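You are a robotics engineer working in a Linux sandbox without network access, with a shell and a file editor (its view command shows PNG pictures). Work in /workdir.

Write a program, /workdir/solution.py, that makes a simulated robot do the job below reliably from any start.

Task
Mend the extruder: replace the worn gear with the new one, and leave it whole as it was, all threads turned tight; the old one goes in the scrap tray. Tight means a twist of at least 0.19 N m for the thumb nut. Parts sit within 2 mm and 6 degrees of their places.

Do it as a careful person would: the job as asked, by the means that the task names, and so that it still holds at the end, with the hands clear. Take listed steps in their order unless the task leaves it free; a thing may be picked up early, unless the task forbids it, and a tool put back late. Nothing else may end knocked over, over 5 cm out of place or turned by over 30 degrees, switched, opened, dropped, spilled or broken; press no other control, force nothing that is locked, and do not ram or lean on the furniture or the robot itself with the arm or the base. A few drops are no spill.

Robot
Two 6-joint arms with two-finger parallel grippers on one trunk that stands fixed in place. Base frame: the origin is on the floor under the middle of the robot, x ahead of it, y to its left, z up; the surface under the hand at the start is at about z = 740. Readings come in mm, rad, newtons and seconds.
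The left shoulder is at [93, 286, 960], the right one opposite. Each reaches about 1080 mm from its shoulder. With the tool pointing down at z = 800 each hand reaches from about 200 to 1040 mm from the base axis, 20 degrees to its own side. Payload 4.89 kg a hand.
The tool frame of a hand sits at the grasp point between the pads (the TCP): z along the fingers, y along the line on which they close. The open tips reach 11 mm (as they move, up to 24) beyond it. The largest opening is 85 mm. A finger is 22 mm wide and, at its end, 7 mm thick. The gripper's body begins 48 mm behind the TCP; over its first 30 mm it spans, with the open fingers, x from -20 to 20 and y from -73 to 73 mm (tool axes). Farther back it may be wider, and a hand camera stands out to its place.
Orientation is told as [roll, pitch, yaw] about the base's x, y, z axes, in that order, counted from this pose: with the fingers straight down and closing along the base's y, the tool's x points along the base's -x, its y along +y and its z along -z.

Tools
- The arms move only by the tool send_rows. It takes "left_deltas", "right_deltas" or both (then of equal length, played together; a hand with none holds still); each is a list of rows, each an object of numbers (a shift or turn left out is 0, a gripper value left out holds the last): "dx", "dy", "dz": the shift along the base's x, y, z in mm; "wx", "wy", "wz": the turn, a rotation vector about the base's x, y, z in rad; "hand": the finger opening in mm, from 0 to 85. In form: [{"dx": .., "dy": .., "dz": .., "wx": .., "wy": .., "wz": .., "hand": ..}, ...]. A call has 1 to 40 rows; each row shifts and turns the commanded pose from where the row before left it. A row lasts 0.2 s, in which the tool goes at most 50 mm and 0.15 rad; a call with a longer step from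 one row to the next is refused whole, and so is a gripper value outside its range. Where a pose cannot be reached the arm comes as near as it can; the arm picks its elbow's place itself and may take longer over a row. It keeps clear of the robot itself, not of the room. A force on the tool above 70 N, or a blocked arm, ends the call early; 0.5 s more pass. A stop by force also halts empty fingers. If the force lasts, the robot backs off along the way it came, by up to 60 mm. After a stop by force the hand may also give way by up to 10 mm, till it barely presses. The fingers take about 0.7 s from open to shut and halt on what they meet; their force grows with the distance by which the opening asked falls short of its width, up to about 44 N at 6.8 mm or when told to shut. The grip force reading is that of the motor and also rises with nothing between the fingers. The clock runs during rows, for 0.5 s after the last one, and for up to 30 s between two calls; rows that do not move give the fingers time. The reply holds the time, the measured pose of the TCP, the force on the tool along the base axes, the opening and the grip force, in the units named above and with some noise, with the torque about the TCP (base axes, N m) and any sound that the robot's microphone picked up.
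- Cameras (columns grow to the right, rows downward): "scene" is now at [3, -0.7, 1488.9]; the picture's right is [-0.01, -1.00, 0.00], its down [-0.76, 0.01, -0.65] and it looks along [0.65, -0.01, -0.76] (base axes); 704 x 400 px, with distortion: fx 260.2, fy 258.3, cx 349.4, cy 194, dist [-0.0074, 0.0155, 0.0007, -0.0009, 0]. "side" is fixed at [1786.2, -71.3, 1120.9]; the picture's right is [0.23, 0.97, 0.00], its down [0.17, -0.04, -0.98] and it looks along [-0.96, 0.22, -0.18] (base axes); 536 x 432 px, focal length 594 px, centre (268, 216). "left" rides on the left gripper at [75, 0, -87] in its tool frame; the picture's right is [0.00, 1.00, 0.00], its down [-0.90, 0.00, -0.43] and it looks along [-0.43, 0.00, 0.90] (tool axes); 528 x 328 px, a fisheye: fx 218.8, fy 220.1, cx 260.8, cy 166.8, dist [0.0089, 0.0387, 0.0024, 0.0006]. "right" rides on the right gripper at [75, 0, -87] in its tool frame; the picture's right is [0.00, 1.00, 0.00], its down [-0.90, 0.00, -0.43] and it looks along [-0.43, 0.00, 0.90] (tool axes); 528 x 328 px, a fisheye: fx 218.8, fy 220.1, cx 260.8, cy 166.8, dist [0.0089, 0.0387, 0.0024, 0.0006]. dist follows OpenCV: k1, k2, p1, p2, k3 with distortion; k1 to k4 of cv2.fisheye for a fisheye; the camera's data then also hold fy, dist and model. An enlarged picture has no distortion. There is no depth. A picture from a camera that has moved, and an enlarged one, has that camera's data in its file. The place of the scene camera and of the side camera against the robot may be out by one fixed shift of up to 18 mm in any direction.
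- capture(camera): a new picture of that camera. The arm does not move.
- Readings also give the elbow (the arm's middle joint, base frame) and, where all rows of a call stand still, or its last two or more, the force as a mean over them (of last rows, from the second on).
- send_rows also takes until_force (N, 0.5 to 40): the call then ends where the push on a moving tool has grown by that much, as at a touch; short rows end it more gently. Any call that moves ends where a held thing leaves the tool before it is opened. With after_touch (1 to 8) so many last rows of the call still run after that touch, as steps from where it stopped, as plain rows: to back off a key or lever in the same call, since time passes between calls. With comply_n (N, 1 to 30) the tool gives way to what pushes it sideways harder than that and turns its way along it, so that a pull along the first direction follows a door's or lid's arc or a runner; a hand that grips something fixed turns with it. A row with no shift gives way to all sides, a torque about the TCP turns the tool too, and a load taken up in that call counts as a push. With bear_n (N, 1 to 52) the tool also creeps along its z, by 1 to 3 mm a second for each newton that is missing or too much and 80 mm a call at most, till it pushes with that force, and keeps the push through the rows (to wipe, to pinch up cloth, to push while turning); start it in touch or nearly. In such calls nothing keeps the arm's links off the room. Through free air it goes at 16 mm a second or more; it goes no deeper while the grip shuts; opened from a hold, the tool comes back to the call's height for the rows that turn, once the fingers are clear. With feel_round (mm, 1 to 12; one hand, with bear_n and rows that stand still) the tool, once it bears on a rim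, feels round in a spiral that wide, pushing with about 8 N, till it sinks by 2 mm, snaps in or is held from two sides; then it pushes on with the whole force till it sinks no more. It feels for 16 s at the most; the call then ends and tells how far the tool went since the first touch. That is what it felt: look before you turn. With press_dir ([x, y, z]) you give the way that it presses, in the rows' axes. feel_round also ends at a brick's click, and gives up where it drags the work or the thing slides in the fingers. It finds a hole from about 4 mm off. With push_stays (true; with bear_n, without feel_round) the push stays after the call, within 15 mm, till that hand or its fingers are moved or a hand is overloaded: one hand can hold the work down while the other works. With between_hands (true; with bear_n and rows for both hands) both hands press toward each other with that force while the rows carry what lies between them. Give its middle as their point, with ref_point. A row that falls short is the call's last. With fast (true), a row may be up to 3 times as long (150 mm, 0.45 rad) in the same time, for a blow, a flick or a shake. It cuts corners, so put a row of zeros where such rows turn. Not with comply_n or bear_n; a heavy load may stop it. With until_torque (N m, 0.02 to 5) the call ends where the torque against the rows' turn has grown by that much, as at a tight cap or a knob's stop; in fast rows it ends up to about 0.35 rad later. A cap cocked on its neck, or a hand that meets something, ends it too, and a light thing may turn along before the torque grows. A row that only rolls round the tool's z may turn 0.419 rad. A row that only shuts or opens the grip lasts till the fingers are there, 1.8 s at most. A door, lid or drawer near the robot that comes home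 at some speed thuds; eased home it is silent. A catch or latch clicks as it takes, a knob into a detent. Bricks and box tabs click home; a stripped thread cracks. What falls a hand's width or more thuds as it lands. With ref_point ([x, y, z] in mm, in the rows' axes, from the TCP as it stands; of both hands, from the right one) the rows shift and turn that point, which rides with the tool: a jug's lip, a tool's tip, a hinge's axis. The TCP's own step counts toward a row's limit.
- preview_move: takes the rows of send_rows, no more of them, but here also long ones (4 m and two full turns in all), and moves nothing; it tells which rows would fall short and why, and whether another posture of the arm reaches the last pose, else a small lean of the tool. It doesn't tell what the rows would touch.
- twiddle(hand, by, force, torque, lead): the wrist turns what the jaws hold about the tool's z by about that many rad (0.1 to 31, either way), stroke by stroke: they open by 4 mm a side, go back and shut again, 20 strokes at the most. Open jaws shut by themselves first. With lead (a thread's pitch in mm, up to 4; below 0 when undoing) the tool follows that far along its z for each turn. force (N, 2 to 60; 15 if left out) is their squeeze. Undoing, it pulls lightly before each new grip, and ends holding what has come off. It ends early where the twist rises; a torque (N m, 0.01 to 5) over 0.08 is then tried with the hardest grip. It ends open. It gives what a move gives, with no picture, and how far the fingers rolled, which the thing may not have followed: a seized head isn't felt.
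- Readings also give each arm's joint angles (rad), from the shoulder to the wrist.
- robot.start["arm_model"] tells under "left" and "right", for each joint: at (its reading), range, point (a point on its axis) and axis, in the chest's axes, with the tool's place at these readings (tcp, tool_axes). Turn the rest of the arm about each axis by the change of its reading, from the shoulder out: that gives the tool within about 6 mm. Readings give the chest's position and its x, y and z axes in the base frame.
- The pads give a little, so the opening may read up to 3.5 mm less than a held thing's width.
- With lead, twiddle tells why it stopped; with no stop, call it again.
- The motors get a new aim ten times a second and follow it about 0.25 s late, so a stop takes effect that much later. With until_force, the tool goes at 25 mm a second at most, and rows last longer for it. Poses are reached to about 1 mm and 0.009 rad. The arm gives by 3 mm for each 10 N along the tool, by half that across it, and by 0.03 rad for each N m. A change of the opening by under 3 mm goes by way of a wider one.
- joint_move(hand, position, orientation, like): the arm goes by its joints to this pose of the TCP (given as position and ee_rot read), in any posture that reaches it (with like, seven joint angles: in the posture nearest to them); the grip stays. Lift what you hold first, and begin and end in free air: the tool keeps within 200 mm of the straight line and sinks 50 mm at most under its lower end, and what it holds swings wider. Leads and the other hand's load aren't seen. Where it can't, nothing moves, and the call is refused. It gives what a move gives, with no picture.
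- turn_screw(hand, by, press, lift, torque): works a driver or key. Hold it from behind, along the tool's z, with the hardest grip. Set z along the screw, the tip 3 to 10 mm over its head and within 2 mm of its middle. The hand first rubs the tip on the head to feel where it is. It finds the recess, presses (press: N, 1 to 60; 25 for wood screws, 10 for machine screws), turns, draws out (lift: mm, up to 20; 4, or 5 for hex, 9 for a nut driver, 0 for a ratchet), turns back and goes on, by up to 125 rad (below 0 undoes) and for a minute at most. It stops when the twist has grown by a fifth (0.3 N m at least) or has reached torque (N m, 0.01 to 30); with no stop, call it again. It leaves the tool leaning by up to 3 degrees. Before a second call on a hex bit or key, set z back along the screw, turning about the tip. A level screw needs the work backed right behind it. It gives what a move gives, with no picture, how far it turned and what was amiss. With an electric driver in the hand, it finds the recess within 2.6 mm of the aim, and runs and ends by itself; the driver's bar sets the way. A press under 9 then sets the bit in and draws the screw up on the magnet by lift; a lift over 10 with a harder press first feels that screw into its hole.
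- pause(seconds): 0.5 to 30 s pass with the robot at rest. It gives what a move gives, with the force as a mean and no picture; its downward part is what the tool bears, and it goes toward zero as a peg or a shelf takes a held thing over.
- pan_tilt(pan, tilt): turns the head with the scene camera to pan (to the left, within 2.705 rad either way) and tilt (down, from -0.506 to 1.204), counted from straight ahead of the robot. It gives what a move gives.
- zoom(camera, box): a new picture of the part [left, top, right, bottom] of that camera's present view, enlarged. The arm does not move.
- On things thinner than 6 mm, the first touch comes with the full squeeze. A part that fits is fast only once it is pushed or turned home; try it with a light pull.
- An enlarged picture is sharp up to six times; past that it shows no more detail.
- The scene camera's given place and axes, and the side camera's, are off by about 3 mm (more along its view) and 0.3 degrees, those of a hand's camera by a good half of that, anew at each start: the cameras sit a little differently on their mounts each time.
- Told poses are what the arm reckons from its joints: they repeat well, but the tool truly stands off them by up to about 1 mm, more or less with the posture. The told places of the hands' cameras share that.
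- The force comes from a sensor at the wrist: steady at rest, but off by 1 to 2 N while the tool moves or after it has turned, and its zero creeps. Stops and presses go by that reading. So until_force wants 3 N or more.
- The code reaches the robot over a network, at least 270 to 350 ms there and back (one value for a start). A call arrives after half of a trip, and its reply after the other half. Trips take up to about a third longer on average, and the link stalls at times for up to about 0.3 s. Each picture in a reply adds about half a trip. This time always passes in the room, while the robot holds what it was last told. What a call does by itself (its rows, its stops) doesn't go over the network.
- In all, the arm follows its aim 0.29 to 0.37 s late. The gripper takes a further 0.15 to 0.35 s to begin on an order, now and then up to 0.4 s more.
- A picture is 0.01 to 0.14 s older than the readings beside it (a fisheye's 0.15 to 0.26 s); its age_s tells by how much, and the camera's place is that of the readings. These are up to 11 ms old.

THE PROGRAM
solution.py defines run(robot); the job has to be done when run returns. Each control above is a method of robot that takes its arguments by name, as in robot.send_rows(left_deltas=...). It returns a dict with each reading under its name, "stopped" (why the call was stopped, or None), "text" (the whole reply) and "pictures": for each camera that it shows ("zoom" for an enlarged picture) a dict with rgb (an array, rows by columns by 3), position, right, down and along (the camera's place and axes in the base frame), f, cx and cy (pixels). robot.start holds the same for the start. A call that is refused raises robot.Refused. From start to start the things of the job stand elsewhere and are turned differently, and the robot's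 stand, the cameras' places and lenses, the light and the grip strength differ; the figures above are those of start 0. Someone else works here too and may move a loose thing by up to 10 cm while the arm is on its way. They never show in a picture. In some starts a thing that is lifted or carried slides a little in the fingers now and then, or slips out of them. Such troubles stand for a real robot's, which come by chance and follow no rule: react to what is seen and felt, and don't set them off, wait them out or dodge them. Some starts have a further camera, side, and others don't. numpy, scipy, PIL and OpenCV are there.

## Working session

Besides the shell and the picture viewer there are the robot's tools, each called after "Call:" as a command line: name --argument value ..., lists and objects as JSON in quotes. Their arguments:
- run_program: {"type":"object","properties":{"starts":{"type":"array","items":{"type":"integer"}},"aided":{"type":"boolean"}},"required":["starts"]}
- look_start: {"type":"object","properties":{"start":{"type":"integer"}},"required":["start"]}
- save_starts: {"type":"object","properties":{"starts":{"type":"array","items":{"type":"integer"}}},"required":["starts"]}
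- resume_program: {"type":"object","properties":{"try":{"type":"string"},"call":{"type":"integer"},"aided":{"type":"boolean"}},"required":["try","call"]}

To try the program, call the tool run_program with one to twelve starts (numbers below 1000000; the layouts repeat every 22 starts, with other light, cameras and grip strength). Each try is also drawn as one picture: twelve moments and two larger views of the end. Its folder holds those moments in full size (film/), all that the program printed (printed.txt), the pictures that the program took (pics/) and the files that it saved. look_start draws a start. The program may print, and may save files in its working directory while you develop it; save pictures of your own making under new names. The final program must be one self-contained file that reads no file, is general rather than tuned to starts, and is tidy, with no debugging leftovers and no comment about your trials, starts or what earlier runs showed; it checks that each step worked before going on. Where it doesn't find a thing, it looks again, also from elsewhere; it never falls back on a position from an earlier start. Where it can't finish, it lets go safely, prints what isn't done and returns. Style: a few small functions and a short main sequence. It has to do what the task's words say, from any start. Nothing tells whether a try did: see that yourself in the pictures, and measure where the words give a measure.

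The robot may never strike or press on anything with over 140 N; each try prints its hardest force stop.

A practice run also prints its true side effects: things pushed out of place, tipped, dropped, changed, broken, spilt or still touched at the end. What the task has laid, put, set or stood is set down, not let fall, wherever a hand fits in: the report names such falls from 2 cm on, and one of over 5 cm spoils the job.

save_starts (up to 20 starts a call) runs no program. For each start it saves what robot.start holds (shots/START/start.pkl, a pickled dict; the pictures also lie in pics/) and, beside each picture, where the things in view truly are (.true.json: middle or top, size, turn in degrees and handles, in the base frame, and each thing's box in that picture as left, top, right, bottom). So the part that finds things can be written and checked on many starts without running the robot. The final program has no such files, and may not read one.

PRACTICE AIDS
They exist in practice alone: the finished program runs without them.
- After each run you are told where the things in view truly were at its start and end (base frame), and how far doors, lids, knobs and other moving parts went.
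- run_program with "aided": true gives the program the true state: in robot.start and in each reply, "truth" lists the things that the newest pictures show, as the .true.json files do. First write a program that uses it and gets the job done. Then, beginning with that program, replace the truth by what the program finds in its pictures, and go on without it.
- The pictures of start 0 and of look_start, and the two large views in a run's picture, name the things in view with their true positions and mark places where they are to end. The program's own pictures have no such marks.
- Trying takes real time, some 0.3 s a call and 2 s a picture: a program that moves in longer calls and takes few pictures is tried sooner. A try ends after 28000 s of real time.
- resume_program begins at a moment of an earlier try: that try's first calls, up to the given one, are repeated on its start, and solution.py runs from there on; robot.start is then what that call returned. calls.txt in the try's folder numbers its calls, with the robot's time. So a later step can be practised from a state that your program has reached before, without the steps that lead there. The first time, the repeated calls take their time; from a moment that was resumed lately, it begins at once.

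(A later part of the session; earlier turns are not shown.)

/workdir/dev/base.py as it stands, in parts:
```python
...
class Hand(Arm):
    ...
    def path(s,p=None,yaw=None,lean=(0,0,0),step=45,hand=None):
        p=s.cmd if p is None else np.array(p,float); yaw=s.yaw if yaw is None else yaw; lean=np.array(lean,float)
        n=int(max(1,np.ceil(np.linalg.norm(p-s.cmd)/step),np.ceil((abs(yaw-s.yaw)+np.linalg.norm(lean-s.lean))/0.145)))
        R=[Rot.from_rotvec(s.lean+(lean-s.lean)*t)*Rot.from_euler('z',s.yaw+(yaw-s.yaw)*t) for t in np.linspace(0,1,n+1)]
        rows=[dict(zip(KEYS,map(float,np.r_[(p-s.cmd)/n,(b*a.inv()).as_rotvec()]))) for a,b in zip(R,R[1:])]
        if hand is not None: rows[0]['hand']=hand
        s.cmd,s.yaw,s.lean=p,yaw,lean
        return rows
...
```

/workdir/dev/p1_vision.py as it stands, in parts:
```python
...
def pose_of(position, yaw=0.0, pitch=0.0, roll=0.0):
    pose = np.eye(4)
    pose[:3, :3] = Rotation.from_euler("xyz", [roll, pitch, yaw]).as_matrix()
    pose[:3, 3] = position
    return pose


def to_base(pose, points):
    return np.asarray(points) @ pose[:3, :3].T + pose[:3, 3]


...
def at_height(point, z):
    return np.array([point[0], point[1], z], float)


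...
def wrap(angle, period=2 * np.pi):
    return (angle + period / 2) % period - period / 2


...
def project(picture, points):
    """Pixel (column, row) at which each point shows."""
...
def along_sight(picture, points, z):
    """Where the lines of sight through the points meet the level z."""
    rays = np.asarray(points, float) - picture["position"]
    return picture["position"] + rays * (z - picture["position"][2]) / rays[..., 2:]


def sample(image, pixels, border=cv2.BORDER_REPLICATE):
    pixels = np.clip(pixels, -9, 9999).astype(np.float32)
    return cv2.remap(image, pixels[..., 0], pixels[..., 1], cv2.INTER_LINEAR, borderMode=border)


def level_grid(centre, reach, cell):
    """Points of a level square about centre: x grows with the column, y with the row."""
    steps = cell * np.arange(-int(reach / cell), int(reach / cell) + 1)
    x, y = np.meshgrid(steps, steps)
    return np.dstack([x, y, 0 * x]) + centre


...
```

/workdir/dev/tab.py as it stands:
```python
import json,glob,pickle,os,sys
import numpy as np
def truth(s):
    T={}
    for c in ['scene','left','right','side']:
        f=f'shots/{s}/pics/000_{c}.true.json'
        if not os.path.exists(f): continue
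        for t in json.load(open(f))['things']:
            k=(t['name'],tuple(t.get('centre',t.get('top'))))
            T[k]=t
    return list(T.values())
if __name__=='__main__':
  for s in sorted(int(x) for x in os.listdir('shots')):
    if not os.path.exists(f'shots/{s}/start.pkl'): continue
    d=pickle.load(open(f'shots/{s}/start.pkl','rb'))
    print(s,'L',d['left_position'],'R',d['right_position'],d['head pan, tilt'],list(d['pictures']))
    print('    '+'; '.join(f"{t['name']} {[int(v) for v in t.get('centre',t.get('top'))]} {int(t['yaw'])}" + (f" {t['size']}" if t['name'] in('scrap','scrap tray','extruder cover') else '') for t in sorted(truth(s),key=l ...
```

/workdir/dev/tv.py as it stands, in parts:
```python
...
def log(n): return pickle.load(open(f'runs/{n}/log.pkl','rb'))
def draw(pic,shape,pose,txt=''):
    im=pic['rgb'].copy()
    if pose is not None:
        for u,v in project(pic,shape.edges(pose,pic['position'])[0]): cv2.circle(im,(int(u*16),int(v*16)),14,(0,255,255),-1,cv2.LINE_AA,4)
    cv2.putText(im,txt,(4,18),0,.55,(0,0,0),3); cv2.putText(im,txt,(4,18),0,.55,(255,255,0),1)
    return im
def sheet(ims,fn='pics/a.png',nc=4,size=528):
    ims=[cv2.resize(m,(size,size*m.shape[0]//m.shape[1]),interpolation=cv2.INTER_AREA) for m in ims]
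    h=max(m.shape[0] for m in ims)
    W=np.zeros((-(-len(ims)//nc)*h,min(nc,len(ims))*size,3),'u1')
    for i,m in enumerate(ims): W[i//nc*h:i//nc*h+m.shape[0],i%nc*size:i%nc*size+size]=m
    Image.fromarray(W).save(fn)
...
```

```bash
cd /workdir; python dev/tab.py | head -46 | cut -c1-330; cat > /tmp/v.py <<'E'
import sys; sys.path.insert(0,'dev')
from tv import *
E3,E4,E19=log('012_start3'),log('012_start4'),log('012_start19')
sheet([E[i][0]['rgb'] for E in (E3,E4,E19) for i in (1,4,6)],nc=3,size=440)
sheet([E[i][0]['rgb'] for E in (E3,E4,E19) for i in (0,3,5)],'pics/b.png',nc=3,size=528)
for E in (E4,E19): print([t for t in E[1][2] if 'gear' in t['name']])
E
python /tmp/v.py
```

```text
0 L [637.9, 424.0, 1080.7] R [470.4, -58.0, 1113.9] [-0.007, 0.866] ['scene', 'right', 'left', 'side']
    extruder cover [795, 145, 804] 135 [108.0, 38.0, 11.0]; leaflet [537, -56, 873] 137; new gear [501, 188, 749] -66; scrap [715, 43, 744] 33 [104.0, 79.0]; spare part holder [548, 152, 750] 135; worn gear [795, 145, 787] 135
1 L [614.7, 283.2, 1069.7] R [610.3, -237.8, 1026.4] [-0.044, 0.75] ['scene', 'right', 'left', 'side']
    contour slice [946, -331, 745] 135; extruder cover [831, 39, 804] 135 [108.0, 38.0, 11.0]; leaflet [615, -212, 873] 134; new gear [704, -11, 749] 80; scrap [869, -144, 744] 125 [104.0, 79.0]; scrap tray [869, -144, 751] 125 [110.0, 85.0, 22.0]; spare part holder [583, 46, 750] 135; worn gear [831, 39, 787] 135
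2 L [586.9, 299.8, 1079.4] R [632.3, -253.9, 1053.2] [0.089, 0.737] ['scene', 'right', 'left', 'side']
    extruder cover [866, 145, 804] 135 [108.0, 38.0, 11.0]; leaflet [684, -146, 873] 135; new gear [737, 68, 749] -15; scrap [921, -73, 744] 109 [104.0, 79.0]; spare part holder [619, 152, 750] 135
3 L [618.4, 157.5, 1054.2] R [615.9, -321.0, 1063.8] [-0.082, 0.805] ['scene', 'right', 'left', 'side']
    extruder cover [704, -53, 804] -135 [108.0, 38.0, 11.0]; leaflet [915, -282, 873] -133; new gear [649, -59, 758] -12; scrap [839, 45, 744] 151 [104.0, 79.0]; scrap tray [839, 45, 751] 151 [110.0, 85.0, 22.0]; spare part holder [697, -300, 750] -135; worn gear [704, -53, 787] -135
4 L [570.3, 297.0, 1101.0] R [547.2, -120.0, 1118.4] [0.11, 0.723] ['scene', 'right', 'left', 'side']
    extruder cover [866, 145, 804] 135 [108.0, 38.0, 11.0]; leaflet [650, -107, 873] 138; new gear [733, 92, 750] 128; scrap [861, 1, 744] 134 [104.0, 79.0]; spare part holder [686, 85, 750] 127
5 L [661.7, 261.8, 1029.0] R [648.8, -265.2, 1044.4] [-0.063, 0.723] ['scene', 'right', 'left', 'side']
    contour slice [946, -331, 745] 135; extruder cover [831, 39, 804] 135 [108.0, 38.0, 11.0]; leaflet [603, -187, 873] 135; new gear [738, -60, 749] -33; scrap [866, -132, 744] 105 [104.0, 79.0]; scrap tray [866, -132, 751] 105 [110.0, 85.0, 22.0]; spare part holder [583, 46, 750] 135; worn gear [831, 39, 787] 135
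6 L [601.2, 251.3, 1087.8] R [609.4, -229.0, 1020.2] [0.002, 0.85] ['scene', 'right', 'left', 'side']
    contour slice [875, -331, 745] 135; contour slice [930, -276, 745] 135; extruder cover [760, 39, 804] 135 [108.0, 38.0, 11.0]; leaflet [524, -197, 873] 135; new gear [457, 41, 749] 122; scrap [706, -88, 744] 124 [104.0, 79.0]; scrap tray [706, -88, 751] 124 [110.0, 85.0, 22.0]; spare part holder [513, 46, 750] 135; worn gear
7 L [552.0, 263.0, 1017.4] R [577.3, -206.5, 1015.1] [-0.173, 0.796] ['scene', 'right', 'left', 'side']
    contour slice [875, -331, 745] 135; extruder cover [760, 39, 804] 135 [108.0, 38.0, 11.0]; leaflet [493, -141, 873] 136; new gear [712, -76, 749] -78; scrap [833, -157, 744] 114 [104.0, 79.0]; scrap tray [833, -157, 751] 114 [110.0, 85.0, 22.0]; spare part holder [513, 46, 750] 135; worn gear [760, 39, 787] 135
8 L [521.3, 332.8, 1105.1] R [584.8, -133.0, 1077.8] [0.01, 0.801] ['scene', 'right', 'left', 'side']
    extruder cover [831, 180, 804] 135 [108.0, 38.0, 11.0]; leaflet [601, -58, 873] 132; new gear [631, 240, 749] -43; scrap [878, 31, 744] 13 [104.0, 79.0]; spare part holder [583, 187, 750] 135; worn gear [831, 180, 787] 135
9 L [625.4, 313.9, 1017.4] R [664.7, -290.6, 1048.4] [-0.007, 0.749] ['scene', 'right', 'left', 'side']
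    contour slice [911, -295, 745] 135; contour slice [966, -241, 745] 135; extruder cover [795, 74, 804] 135 [108.0, 38.0, 11.0]; leaflet [543, -138, 873] 137; leaflet [945, -547, 873] 135; new gear [729, 57, 749] 165; scrap [774, -84, 744] -32 [104.0, 79.0]; scrap tray [774, -84, 751] -32 [110.0, 85.0, 22.0]; spare part holder
10 L [573.4, 184.2, 1027.0] R [509.5, -311.8, 1048.4] [-0.532, 0.873] ['scene', 'right', 'left', 'side']
    extruder cover [831, -32, 804] 135 [108.0, 38.0, 11.0]; leaflet [600, -264, 873] 134; new gear [706, -32, 749] -77; scrap [805, -195, 744] 136 [104.0, 79.0]; scrap tray [805, -195, 751] 136 [110.0, 85.0, 22.0]; spare part holder [583, -25, 750] 135; worn gear [831, -32, 787] 135
11 L [572.6, 411.5, 1100.1] R [552.4, -94.7, 1103.5] [0.04, 0.784] ['scene', 'right', 'left', 'side']
    extruder cover [866, 145, 804] 135 [108.0, 38.0, 11.0]; leaflet [639, -84, 873] 136; new gear [548, 193, 749] -29; scrap [936, -58, 744] -162 [104.0, 79.0]; spare part holder [619, 152, 750] 135; worn gear [866, 145, 787] 135
12 L [642.3, 324.1, 1024.3] R [515.8, -218.6, 1058.3] [0.024, 0.759] ['scene', 'right', 'left', 'side']
    extruder cover [795, 74, 804] 135 [108.0, 38.0, 11.0]; leaflet [615, -220, 873] 133; new gear [691, -9, 749] 81; scrap [817, -138, 744] 111 [104.0, 79.0]; scrap tray [817, -138, 751] 111 [110.0, 85.0, 22.0]; spare part holder [548, 81, 750] 135; worn gear [795, 74, 787] 135
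13 L [609.8, 456.1, 1113.5] R [558.8, -42.0, 1040.7] [0.096, 0.803] ['scene', 'right', 'left', 'side']
    extruder cover [831, 180, 804] 135 [108.0, 38.0, 11.0]; leaflet [595, -56, 873] 135; new gear [635, 276, 749] 178; scrap [691, 135, 744] -43 [104.0, 79.0]; scrap tray [691, 135, 751] -43 [110.0, 85.0, 22.0]; spare part holder [583, 187, 750] 135; worn gear [831, 180, 787] 135
14 L [599.8, 340.2, 1062.1] R [580.9, -207.6, 1080.8] [0.066, 0.789] ['scene', 'right', 'left', 'side']
    extruder cover [760, 39, 804] 135 [108.0, 38.0, 11.0]; leaflet [487, -153, 873] 136; new gear [619, 129, 749] -11; scrap [860, -143, 744] 110 [104.0, 79.0]; scrap tray [860, -143, 751] 110 [110.0, 85.0, 22.0]; spare part holder [513, 46, 750] 135; worn gear [760, 39, 787] 135
15 L [604.8, 352.8, 1108.0] R [633.6, -274.5, 1031.2] [-0.405, 0.642] ['scene', 'right', 'left', 'side']
    contour slice [946, -331, 745] 135; extruder cover [831, 39, 804] 135 [108.0, 38.0, 11.0]; leaflet [626, -198, 873] 133; new gear [634, 55, 749] 117; scrap [738, -18, 744] -143 [104.0, 79.0]; scrap tray [738, -18, 751] -143 [110.0, 85.0, 22.0]; spare part holder [583, 46, 750] 135; worn gear [831, 39, 787] 135
16 L [585.8, 366.2, 1011.9] R [523.0, -201.5, 1040.9] [0.061, 0.77] ['scene', 'right', 'left', 'side']
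    extruder cover [795, 74, 804] 135 [108.0, 38.0, 11.0]; leaflet [555, -144, 873] 133; new gear [638, 178, 749] 133; scrap [814, -106, 744] 146 [104.0, 79.0]; scrap tray [814, -106, 751] 146 [110.0, 85.0, 22.0]; spare part holder [548, 81, 750] 135; worn gear [795, 74, 787] 135
17 L [667.1, 403.1, 1068.6] R [515.1, -220.7, 1065.8] [-0.087, 0.819] ['scene', 'right', 'left', 'side']
    extruder cover [795, 74, 804] 135 [108.0, 38.0, 11.0]; leaflet [560, -162, 873] 135; new gear [589, -16, 749] 166; scrap [761, -75, 744] 58 [104.0, 79.0]; scrap tray [761, -75, 751] 58 [110.0, 85.0, 22.0]; spare part holder [548, 81, 750] 135; worn gear [795, 74, 787] 135
18 L [538.1, 158.7, 1091.1] R [613.6, -238.9, 1117.0] [-0.082, 0.763] ['scene', 'right', 'left', 'side']
    extruder cover [795, 4, 804] 135 [108.0, 38.0, 11.0]; leaflet [587, -259, 873] 135; new gear [835, -95, 749] 129; scrap [730, -134, 744] -132 [104.0, 79.0]; scrap tray [730, -134, 751] -132 [110.0, 85.0, 22.0]; spare part holder [548, 11, 750] 135; worn gear [795, 4, 787] 135
19 L [694.6, 354.7, 1014.7] R [538.4, -156.5, 1090.0] [0.112, 0.768] ['scene', 'right', 'left', 'side']
    extruder cover [831, 110, 804] 135 [108.0, 38.0, 11.0]; leaflet [592, -114, 873] 136; new gear [626, 99, 750] 10; scrap [934, 8, 744] -129 [104.0, 79.0]; spare part holder [634, 47, 750] 140; worn gear [831, 110, 787] 135
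20 L [509.3, 313.3, 1033.1] R [521.9, -203.7, 1065.9] [0.056, 0.737] ['scene', 'right', 'left', 'side']
    extruder cover [831, 110, 804] 135 [108.0, 38.0, 11.0]; leaflet [578, -121, 873] 135; new gear [701, 128, 749] 135; scrap [828, -34, 744] 120 [104.0, 79.0]; spare part holder [583, 117, 750] 135
21 L [553.8, 317.9, 1086.1] R [544.1, -134.1, 1055.7] [0.065, 0.642] ['scene', 'right', 'left', 'side']
    extruder cover [902, 180, 804] 135 [108.0, 38.0, 11.0]; leaflet [722, -111, 873] 133; new gear [858, 275, 749] 52; scrap [851, 70, 744] 46 [104.0, 79.0]; spare part holder [654, 187, 750] 135; worn gear [902, 180, 787] 135
22 L [588.9, 409.3, 1073.7] R [552.8, -93.4, 1109.4] [0.161, 0.822] ['scene', 'right', 'left', 'side']
    extruder cover [795, 145, 804] 135 [108.0, 38.0, 11.0]; leaflet [537, -56, 873] 137; new gear [501, 188, 749] -66; scrap [715, 43, 744] 33 [104.0, 79.0]; scrap tray [715, 43, 751] 33 [110.0, 85.0, 22.0]; spare part holder [548, 152, 750] 135; worn gear [795, 145, 787] 135
[{'name': 'new gear', 'centre': [733.0, 92.0, 750.0], 'size': [20.0, 20.0, 18.0], 'yaw': 128.0, 'tilt': 90, 'foot_top_z': [736.0, 764.0]}]
[{'name': 'new gear', 'centre': [626.0, 99.0, 750.0], 'size': [20.0, 20.0, 18.0], 'yaw': 10.0, 'tilt': 90, 'foot_top_z': [736.0, 764.0]}, {'name': 'worn gear', 'centre': [831.0, 110.0, 787.0], 'size': [20.0, 20.0, 18.0], 'yaw': 135.0, 'tilt': 0, 'foot_top_z': [778.0, 796.0]}]
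```

View /workdir/pics/a.png

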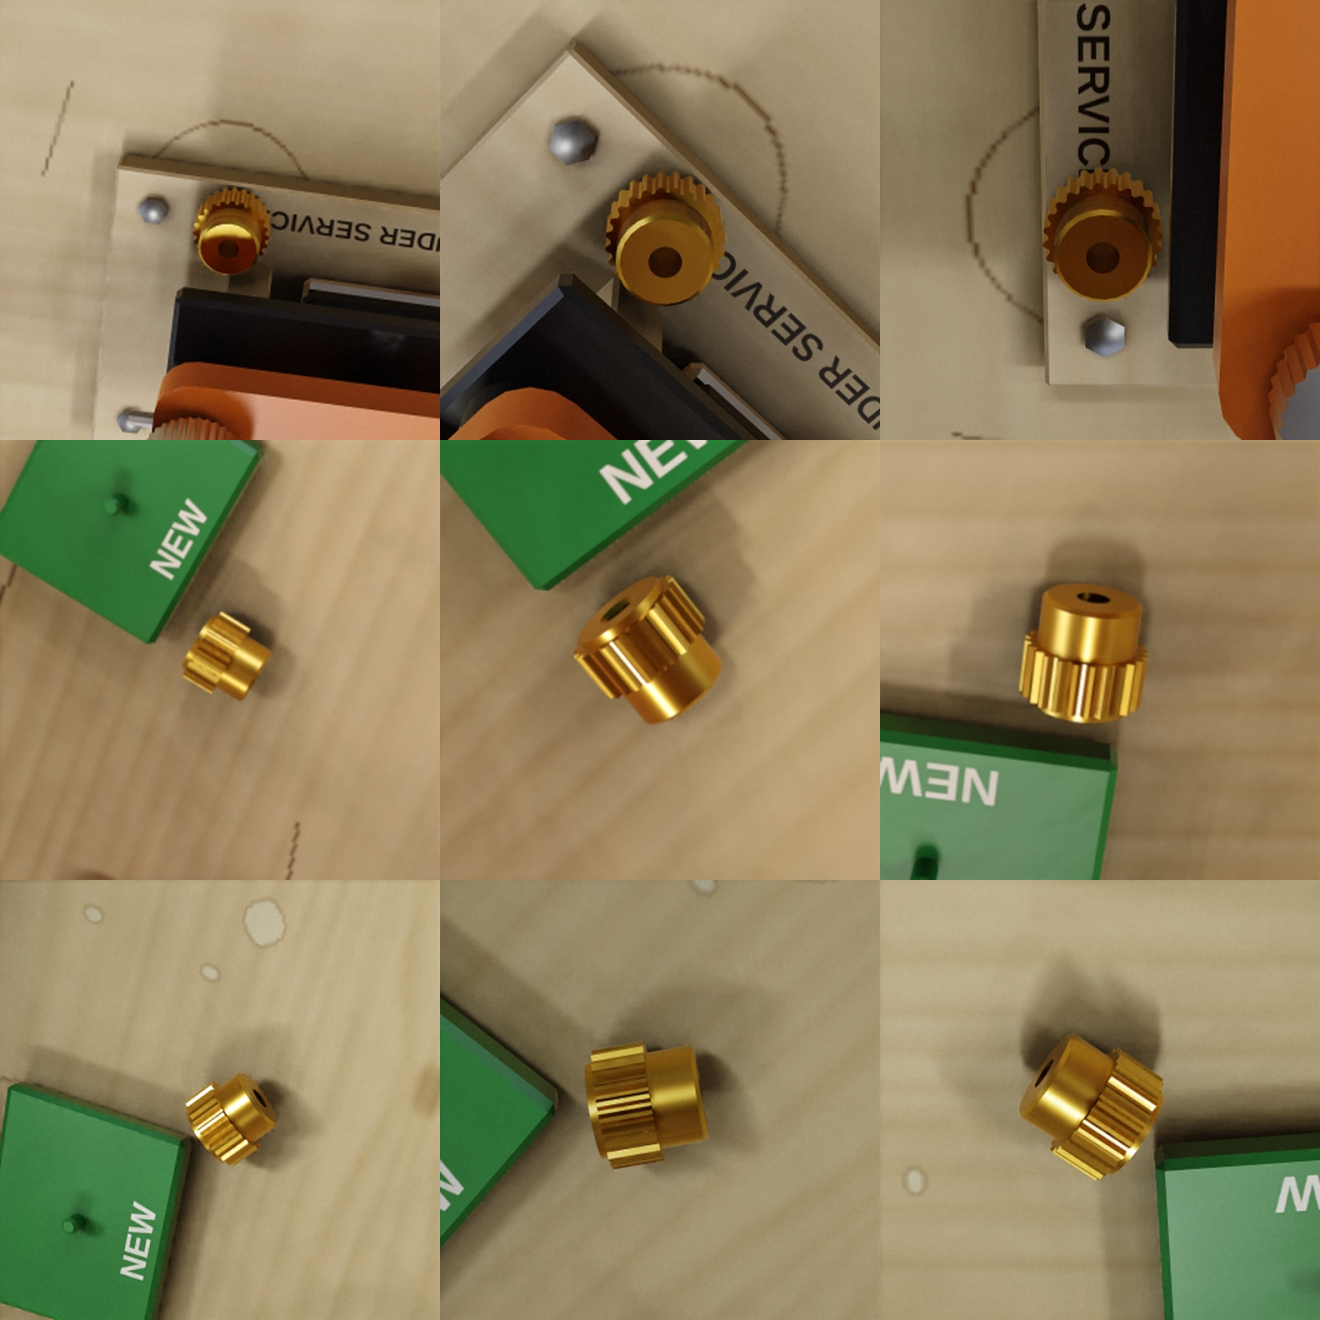

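View /workdir/pics/b.png

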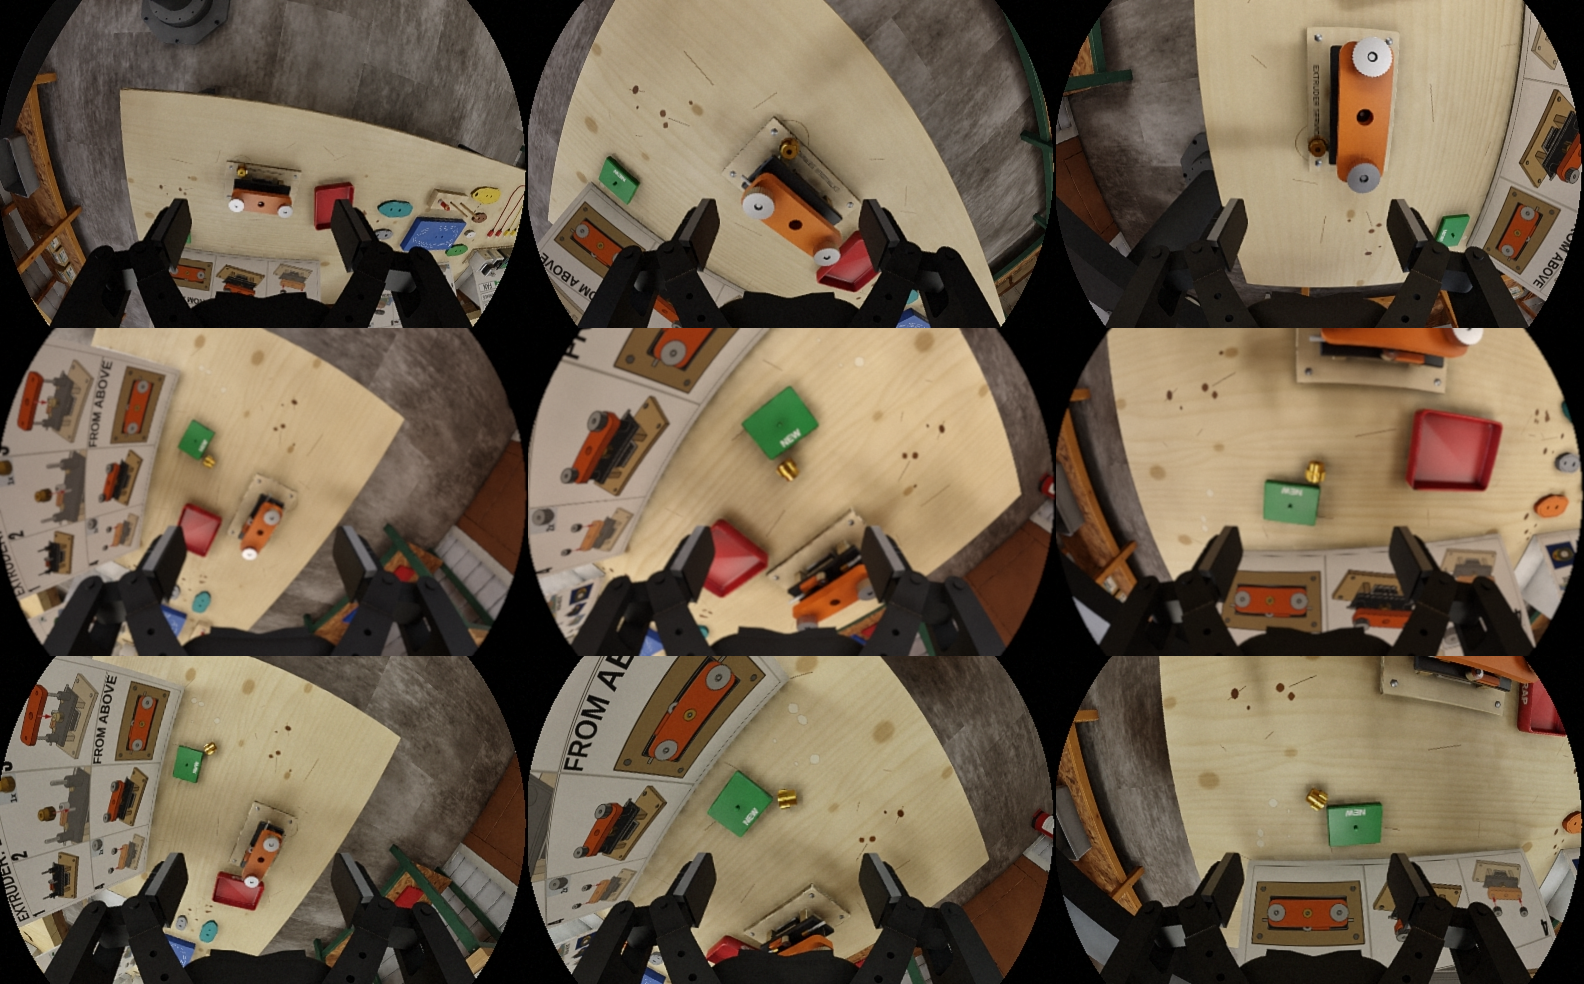

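```bash
cd /workdir; cat > /tmp/c.py <<'E'
import sys,os; sys.path.insert(0,'dev')
from tv import *
from tab import truth
ims=[];ims2=[]
for s in range(40):
    if not os.path.exists(f'shots/{s}/start.pkl'): continue
    d=pickle.load(open(f'shots/{s}/start.pkl','rb')); T={t['name']:t for t in truth(s)}
    c=np.array(T['extruder cover']['centre'])
    for cam,L in (('left',ims),('scene',ims2)):
        p=d['pictures'][cam]
        g=level_grid(at_height(c-[80,60,0],748),400,2.5)
        m=sample(p['rgb'],project(p,g),cv2.BORDER_CONSTANT)[::-1].copy(); cv2.putText(m,str(s),(4,18),0,.6,(0,255,255),2); L.append(m)
sheet(ims[:30],nc=6,size=321); sheet(ims2[:30],'pics/b.png',nc=6,size=321)
print(d['arm_model']['left']); print({k:(v if k!='rgb' else 0) for k,v in d['pictures']['scene'].items()})
E
python /tmp/c.py
```

```text
{'at': [0.15394, -0.01326, 0.0, 1.66819, 1.65544, 1.57045, 0.15464], 'range': [[-2.96706, 2.96706], [-1.65806, 1.95477], [0.0, 0.0], [0.03491, 2.86234], [-1.15192, 4.76475], [-2.96706, 2.96706], [-3.05433, 3.05433]], 'point': [[60.0, 420.0, 0.0], [38.8, 283.6, 0.0], [38.8, 283.6, 0.0], [53.4, 413.9, 425.0], [439.4, 354.0, 392.0], [419.9, 228.5, 392.0], [518.7, 213.1, 292.0]], 'axis': [[0.0, 0.0, -1.0], [0.1534, 0.9882, 0.0], [0.0, 0.0, 0.0], [0.1534, 0.9882, 0.0], [-0.1534, -0.9882, 0.0], [0.9882, -0.1534, 0.0003], [-0.0003, 0.0004, 1.0]], 'slides': [False, False, False, False, False, False, False], 'tcp': [518.8, 213.1, 150.0], 'tool_axes': [[-1.0, -0.0006, -0.0003], [-0.0006, 1.0, -0.0004], [0.0003, -0.0004, -1.0]]}
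{'position': array([   8. ,    3. , 1496.4]), 'right': array([ 0.03, -1.  ,  0.  ]), 'down': array([-0.71, -0.02, -0.71]), 'along': array([ 0.71,  0.02, -0.71]), 'f': 249.1, 'cx': 349.4, 'cy': 194.0, 'fy': 247.3, 'dist': array([-0.01,  0.02,  0.  , -0.  ,  0.  ]), 'model': 'radial', 'age_s': 0.043, 'rgb': 0}
```

View /workdir/pics/a.png

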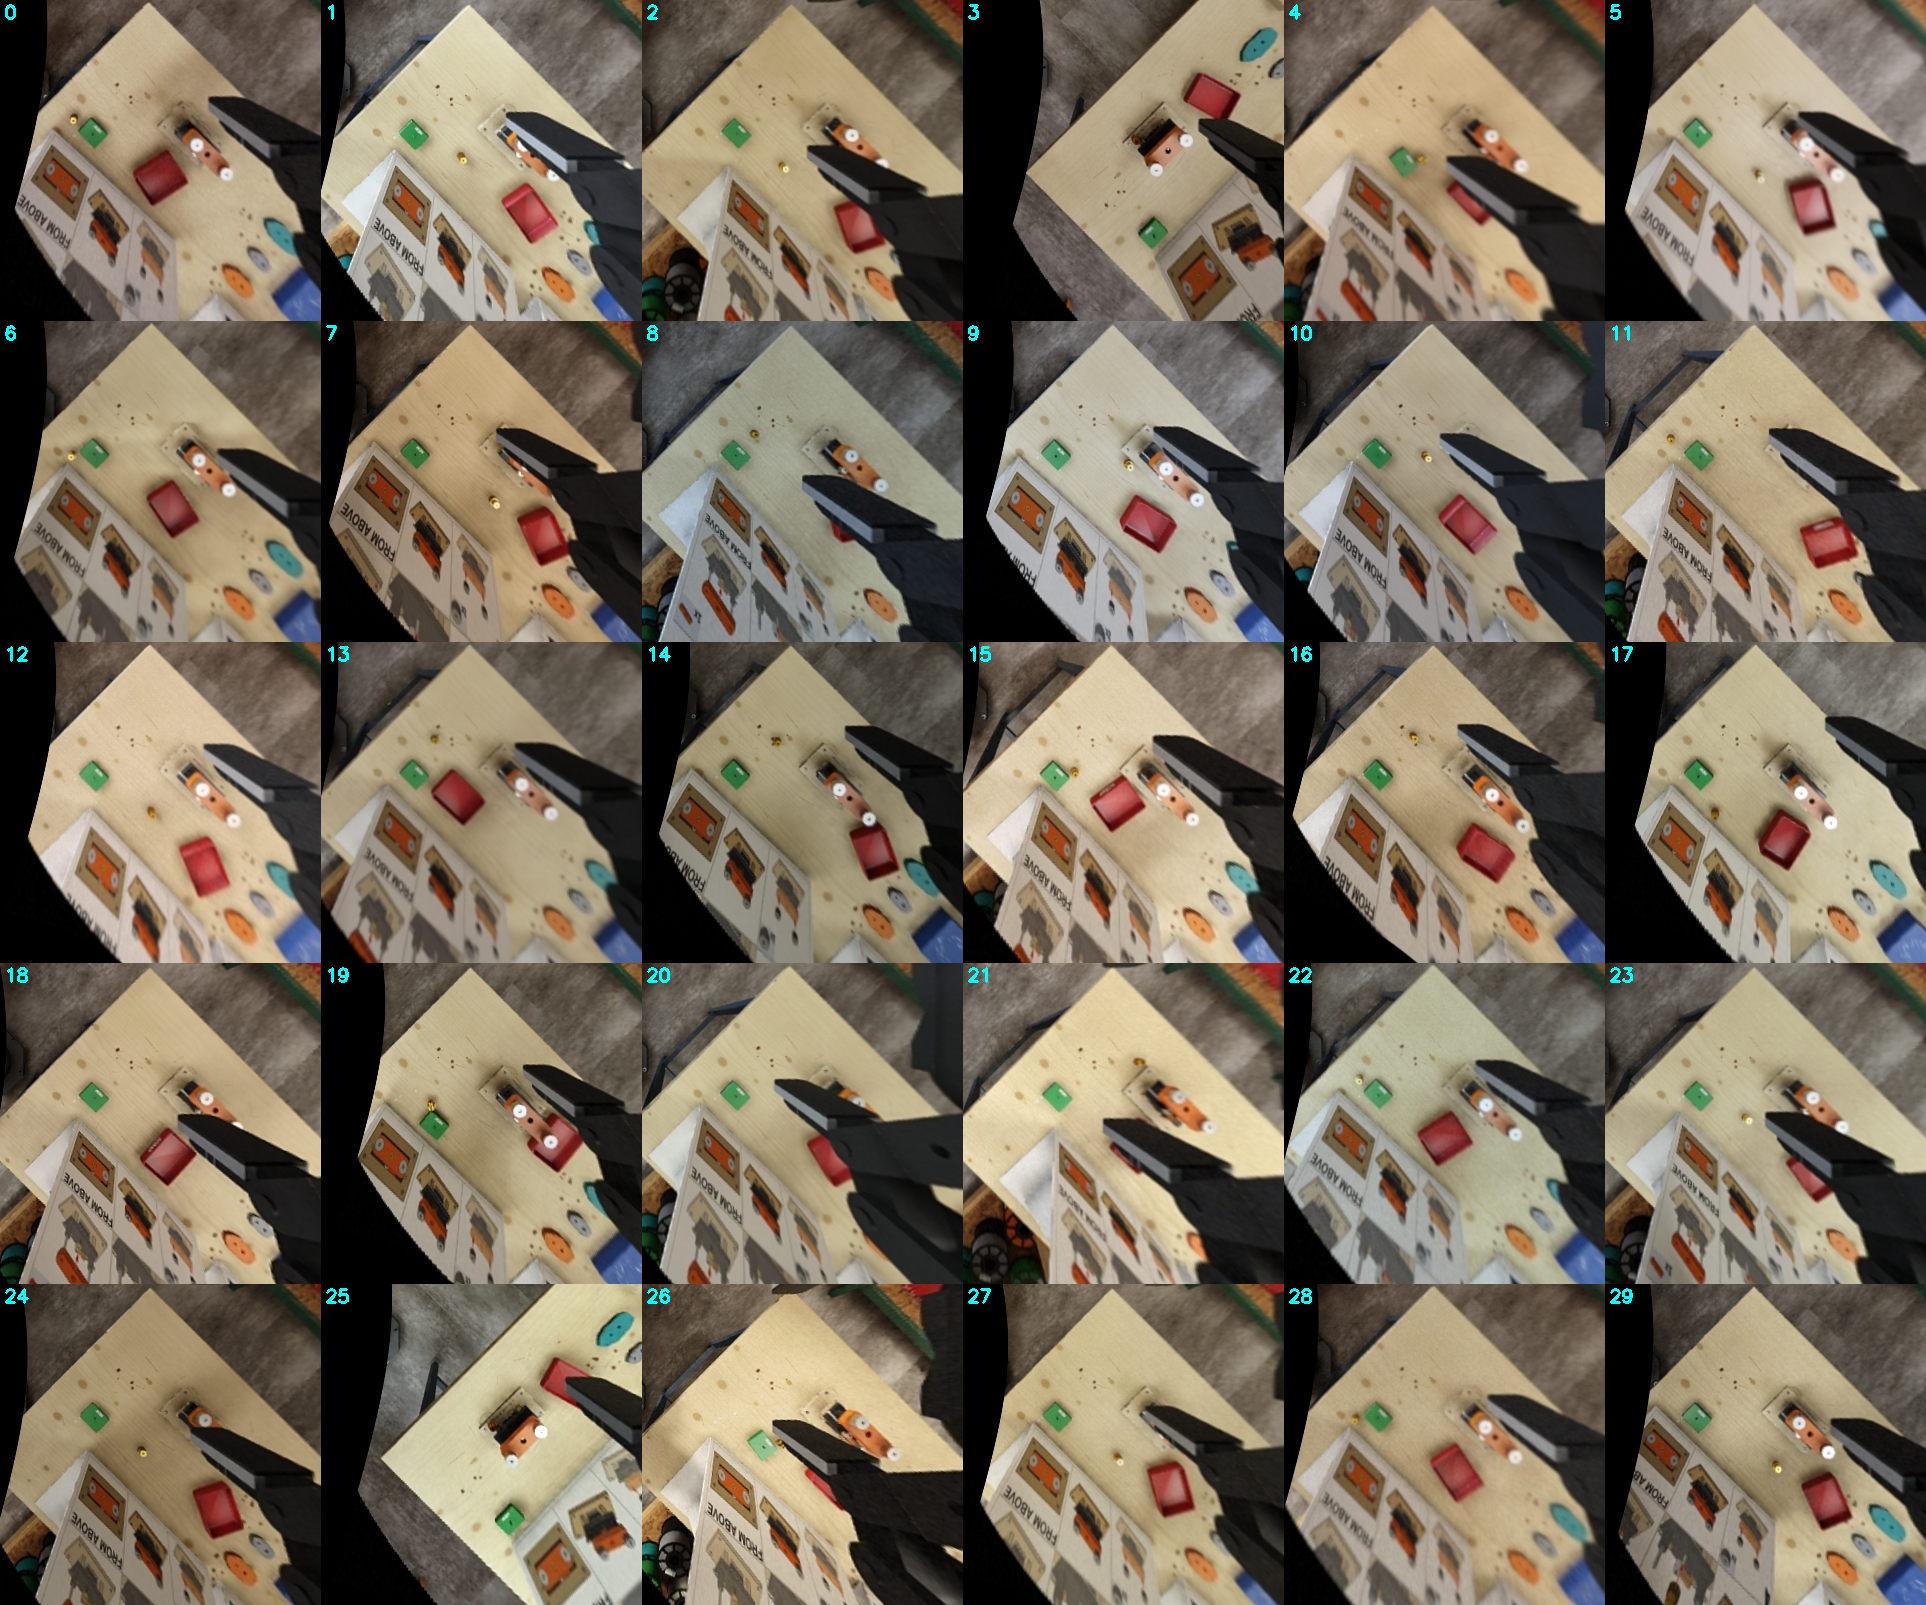

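View /workdir/pics/b.png

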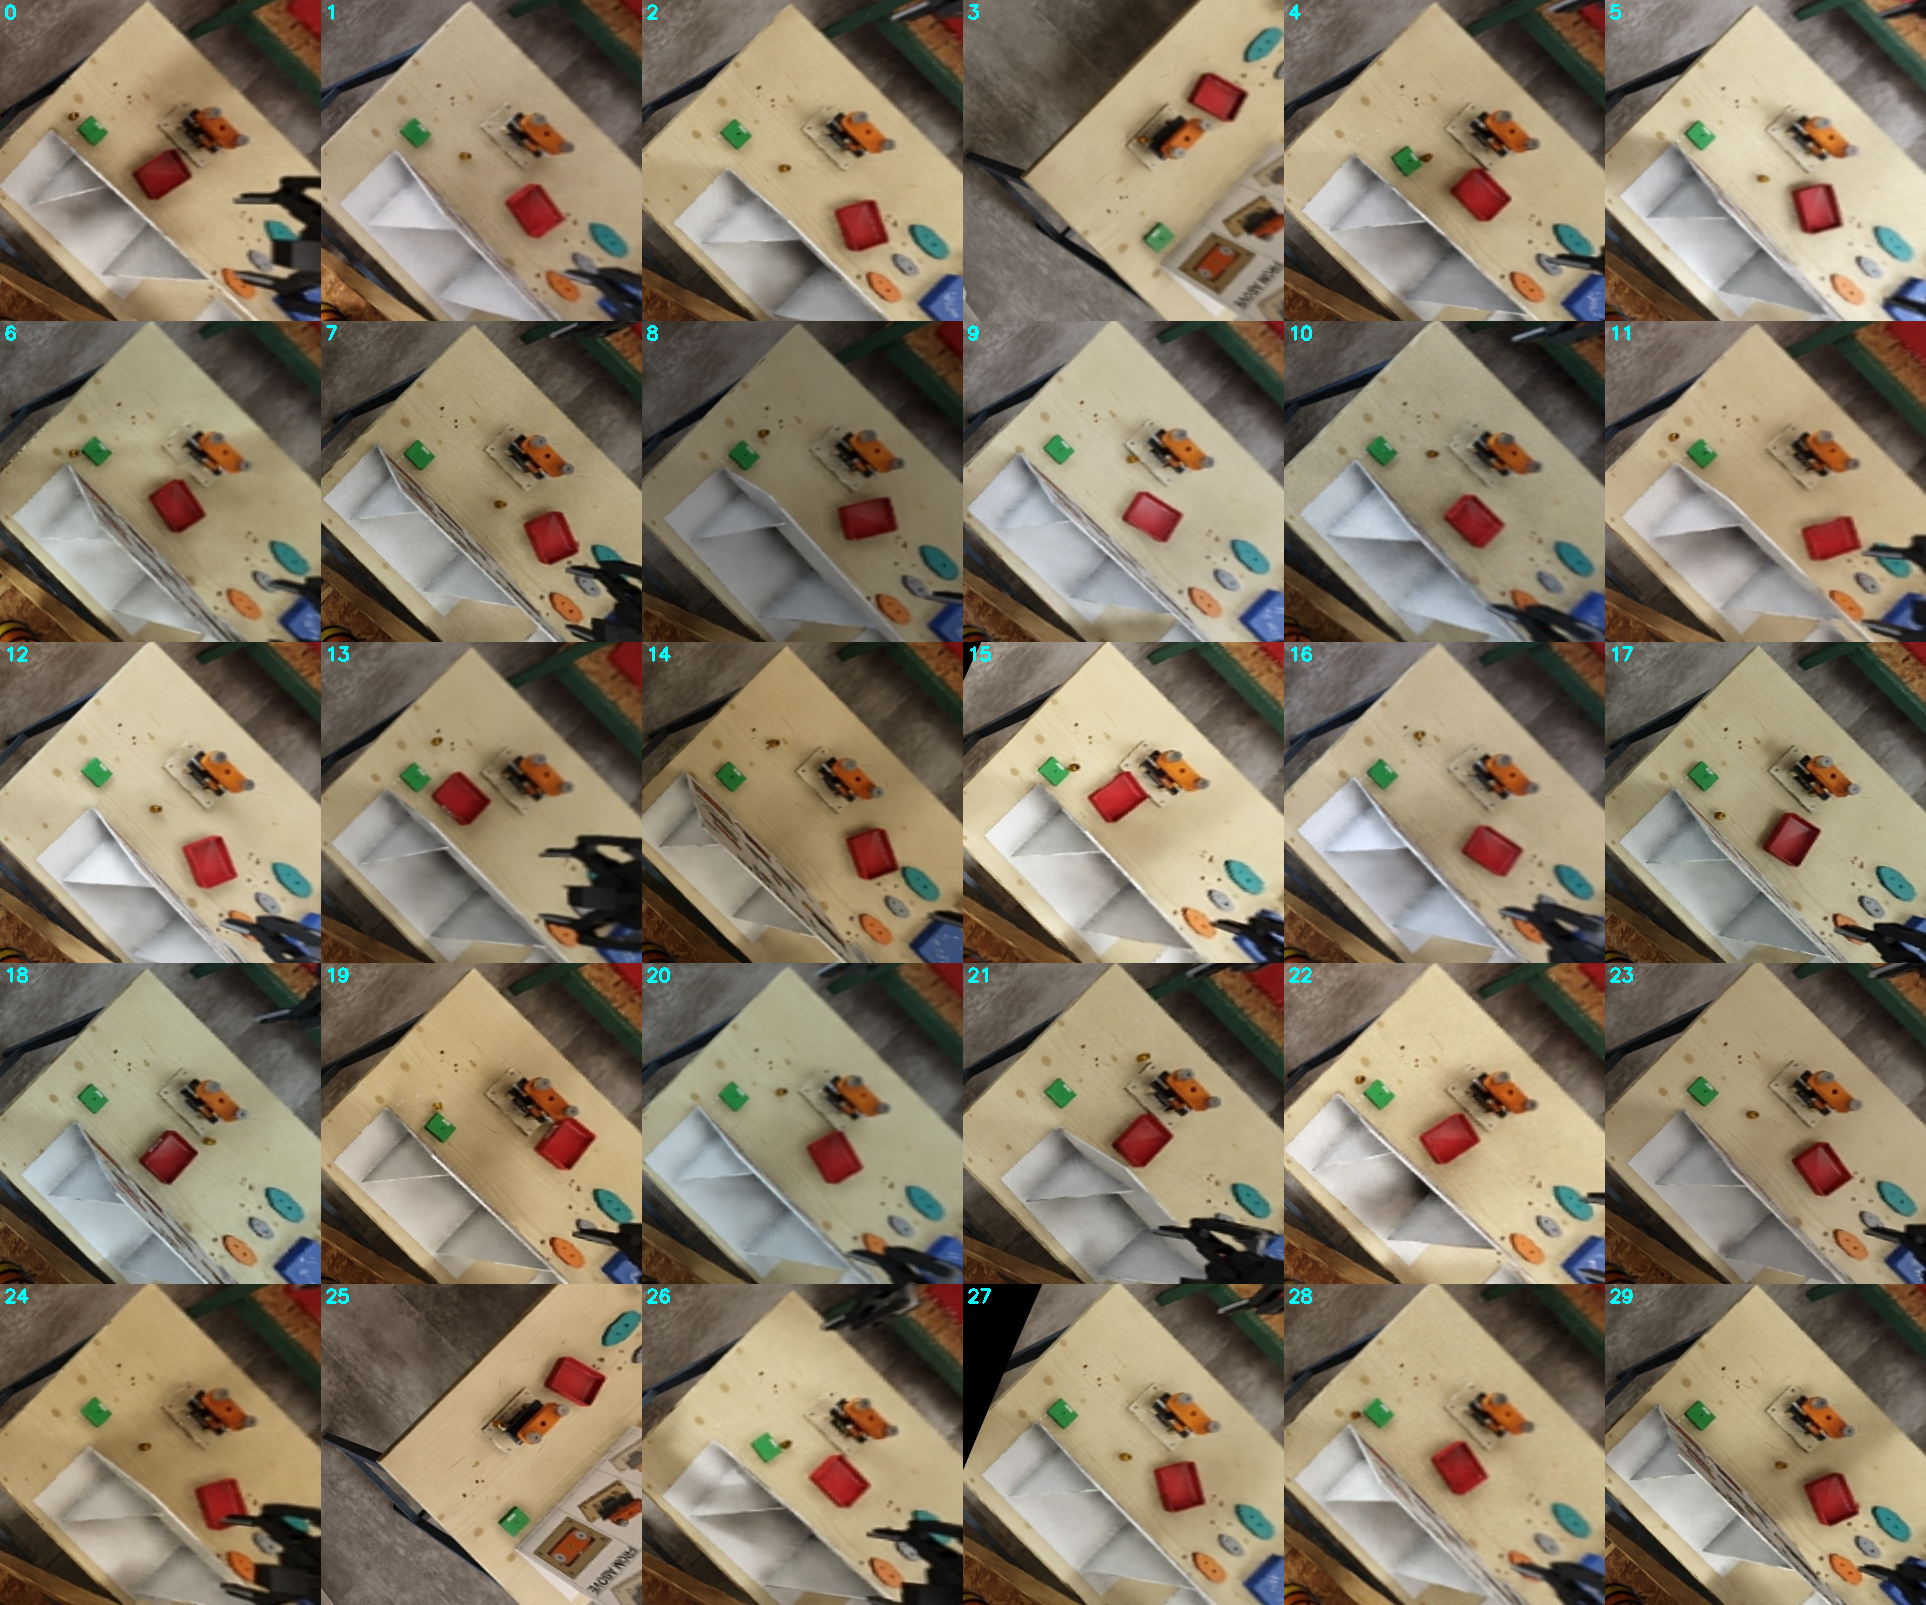

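```bash
cd /workdir; cat > /tmp/c.py <<'E'
import sys,os; sys.path.insert(0,'dev')
from tv import *
from tab import truth
def hsvmap(p,g):
    rgb=sample(p['rgb'],project(p,g),cv2.BORDER_CONSTANT).astype(np.float32)
    rgb=cv2.GaussianBlur(rgb,(0,0),1.0)
    y=rgb[...,:2].min(2)-rgb[...,2]
    wood=np.median(rgb[y>=np.percentile(y,85)],0)
    return cv2.cvtColor(rgb/wood*np.float32([1,.92,.7]),cv2.COLOR_RGB2HSV),wood
R={}
for s in range(40):
    if not os.path.exists(f'shots/{s}/start.pkl'): continue
    d=pickle.load(open(f'shots/{s}/start.pkl','rb')); T={t['name']:t for t in truth(s)}
    c=np.array(T['extruder cover']['centre']); y=np.radians(T['extruder cover']['yaw'])
    for cam in ('left','scene'):
        p=d['pictures'][cam]
        g=level_grid([700,0,750],500,2.5); H,wood=hsvmap(p,g)
        P=pose_of(c,y)
        pts={'gear':T['new gear']['centre'],'tray':T['scrap']['top'] if 'top' in T['scrap'] else T['scrap']['centre'],'cover':to_base(P,[18,0,5]),'nut':to_base(P,[43,7,19]),'bench1':at_height(to_base(P,[140,0,0]),740),'bench2':at_height(to_base(P,[100,220,0]),740),'floor':at_height(to_base(P,[200,-180,0]),740)}
        for n,q in pts.items():
            q=along_sight(p,q,750); i,j=np.rint((q-g[0,0])[1::-1]/2.5).astype(int)
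            if max(i,j)>398: continue
            h=H[i,j].copy()
            if n=='gear':
                w=H[i-4:i+5,j-4:j+5].reshape(-1,3); h=w[np.argsort(-w[:,1])[12]].copy()
            h[0]=wrap(h[0],360)
            if cam=='left' and h[2]<.35 and n!='floor': continue
            R.setdefault((cam,n),[]).append(h)
for k,v in R.items():
    v=np.array(v); print(k,len(v),*[np.percentile(v[:,i],[0,10,50,90,100]) for i in range(3)])
E
python /tmp/c.py
```

```text
('left', 'gear') 36 [28.11 35.97 41.18 44.67 50.78] [0.11 0.56 0.71 0.78 0.87] [0.45 0.57 0.76 0.85 1.12]
('left', 'tray') 35 [-153.1     1.56    3.51    8.27   48.9 ] [0.02 0.18 0.59 0.68 0.73] [0.37 0.68 0.88 0.95 1.23]
('left', 'cover') 32 [-164.56   23.84   30.25   56.01   74.98] [0.04 0.08 0.15 0.37 0.6 ] [0.47 0.88 1.12 1.24 1.28]
('left', 'nut') 34 [-170.79   35.68   53.53   78.68  169.7 ] [0.02 0.04 0.07 0.13 0.19] [0.58 0.8  1.2  1.27 1.37]
('left', 'bench1') 38 [39.95 41.76 43.08 45.75 48.11] [0.27 0.3  0.33 0.36 0.38] [0.88 0.93 0.98 1.01 1.05]
('left', 'bench2') 38 [37.91 41.05 43.24 45.36 64.03] [0.23 0.27 0.32 0.35 0.39] [0.58 0.68 0.84 0.95 1.02]
('left', 'floor') 38 [32.4  33.76 36.83 40.56 43.86] [0.11 0.18 0.23 0.27 0.29] [0.37 0.45 0.53 0.63 0.73]
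('scene', 'gear') 38 [33.16 34.29 37.05 39.76 40.31] [0.41 0.62 0.71 0.81 0.85] [0.31 0.48 0.6  0.67 0.78]
('scene', 'tray') 38 [-0.45  0.03  0.84  1.64  3.92] [0.44 0.67 0.78 0.81 0.83] [0.64 0.73 0.8  0.87 0.97]
('scene', 'cover') 38 [20.92 22.08 24.7  27.94 29.97] [0.56 0.69 0.85 0.87 0.89] [0.65 0.76 0.85 0.97 1.04]
('scene', 'nut') 38 [21.02 22.5  28.29 35.29 37.31] [0.15 0.24 0.63 0.83 0.87] [0.5  0.6  0.71 0.88 1.04]
('scene', 'bench1') 38 [38.78 41.17 43.25 46.62 50.71] [0.27 0.28 0.33 0.4  0.44] [0.82 0.85 0.97 1.03 1.08]
('scene', 'bench2') 38 [35.65 38.88 43.97 55.61 70.1 ] [0.06 0.1  0.27 0.31 0.37] [0.44 0.6  0.86 0.96 1.04]
('scene', 'floor') 38 [33.08 36.23 42.97 55.75 84.65] [0.12 0.19 0.25 0.35 0.53] [0.17 0.37 0.59 1.   1.11]
```

```bash
cd /workdir; cat > /tmp/v.py <<'E'
import sys; sys.path.insert(0,'dev')
from tv import *
ims=[]
for n in ('009_start1','010_start1','011_start1'):
    for i,e in enumerate(log(n)):
        if (n[:3],i) in [('009',k) for k in (0,3,4,5,6)]: continue
        ims.append(draw(e[0],None,None,f'{n[:3]}:{i}'))
print(len(ims)); sheet(ims[:24],nc=6,size=330)
E
python /tmp/v.py
```

```text
25
```

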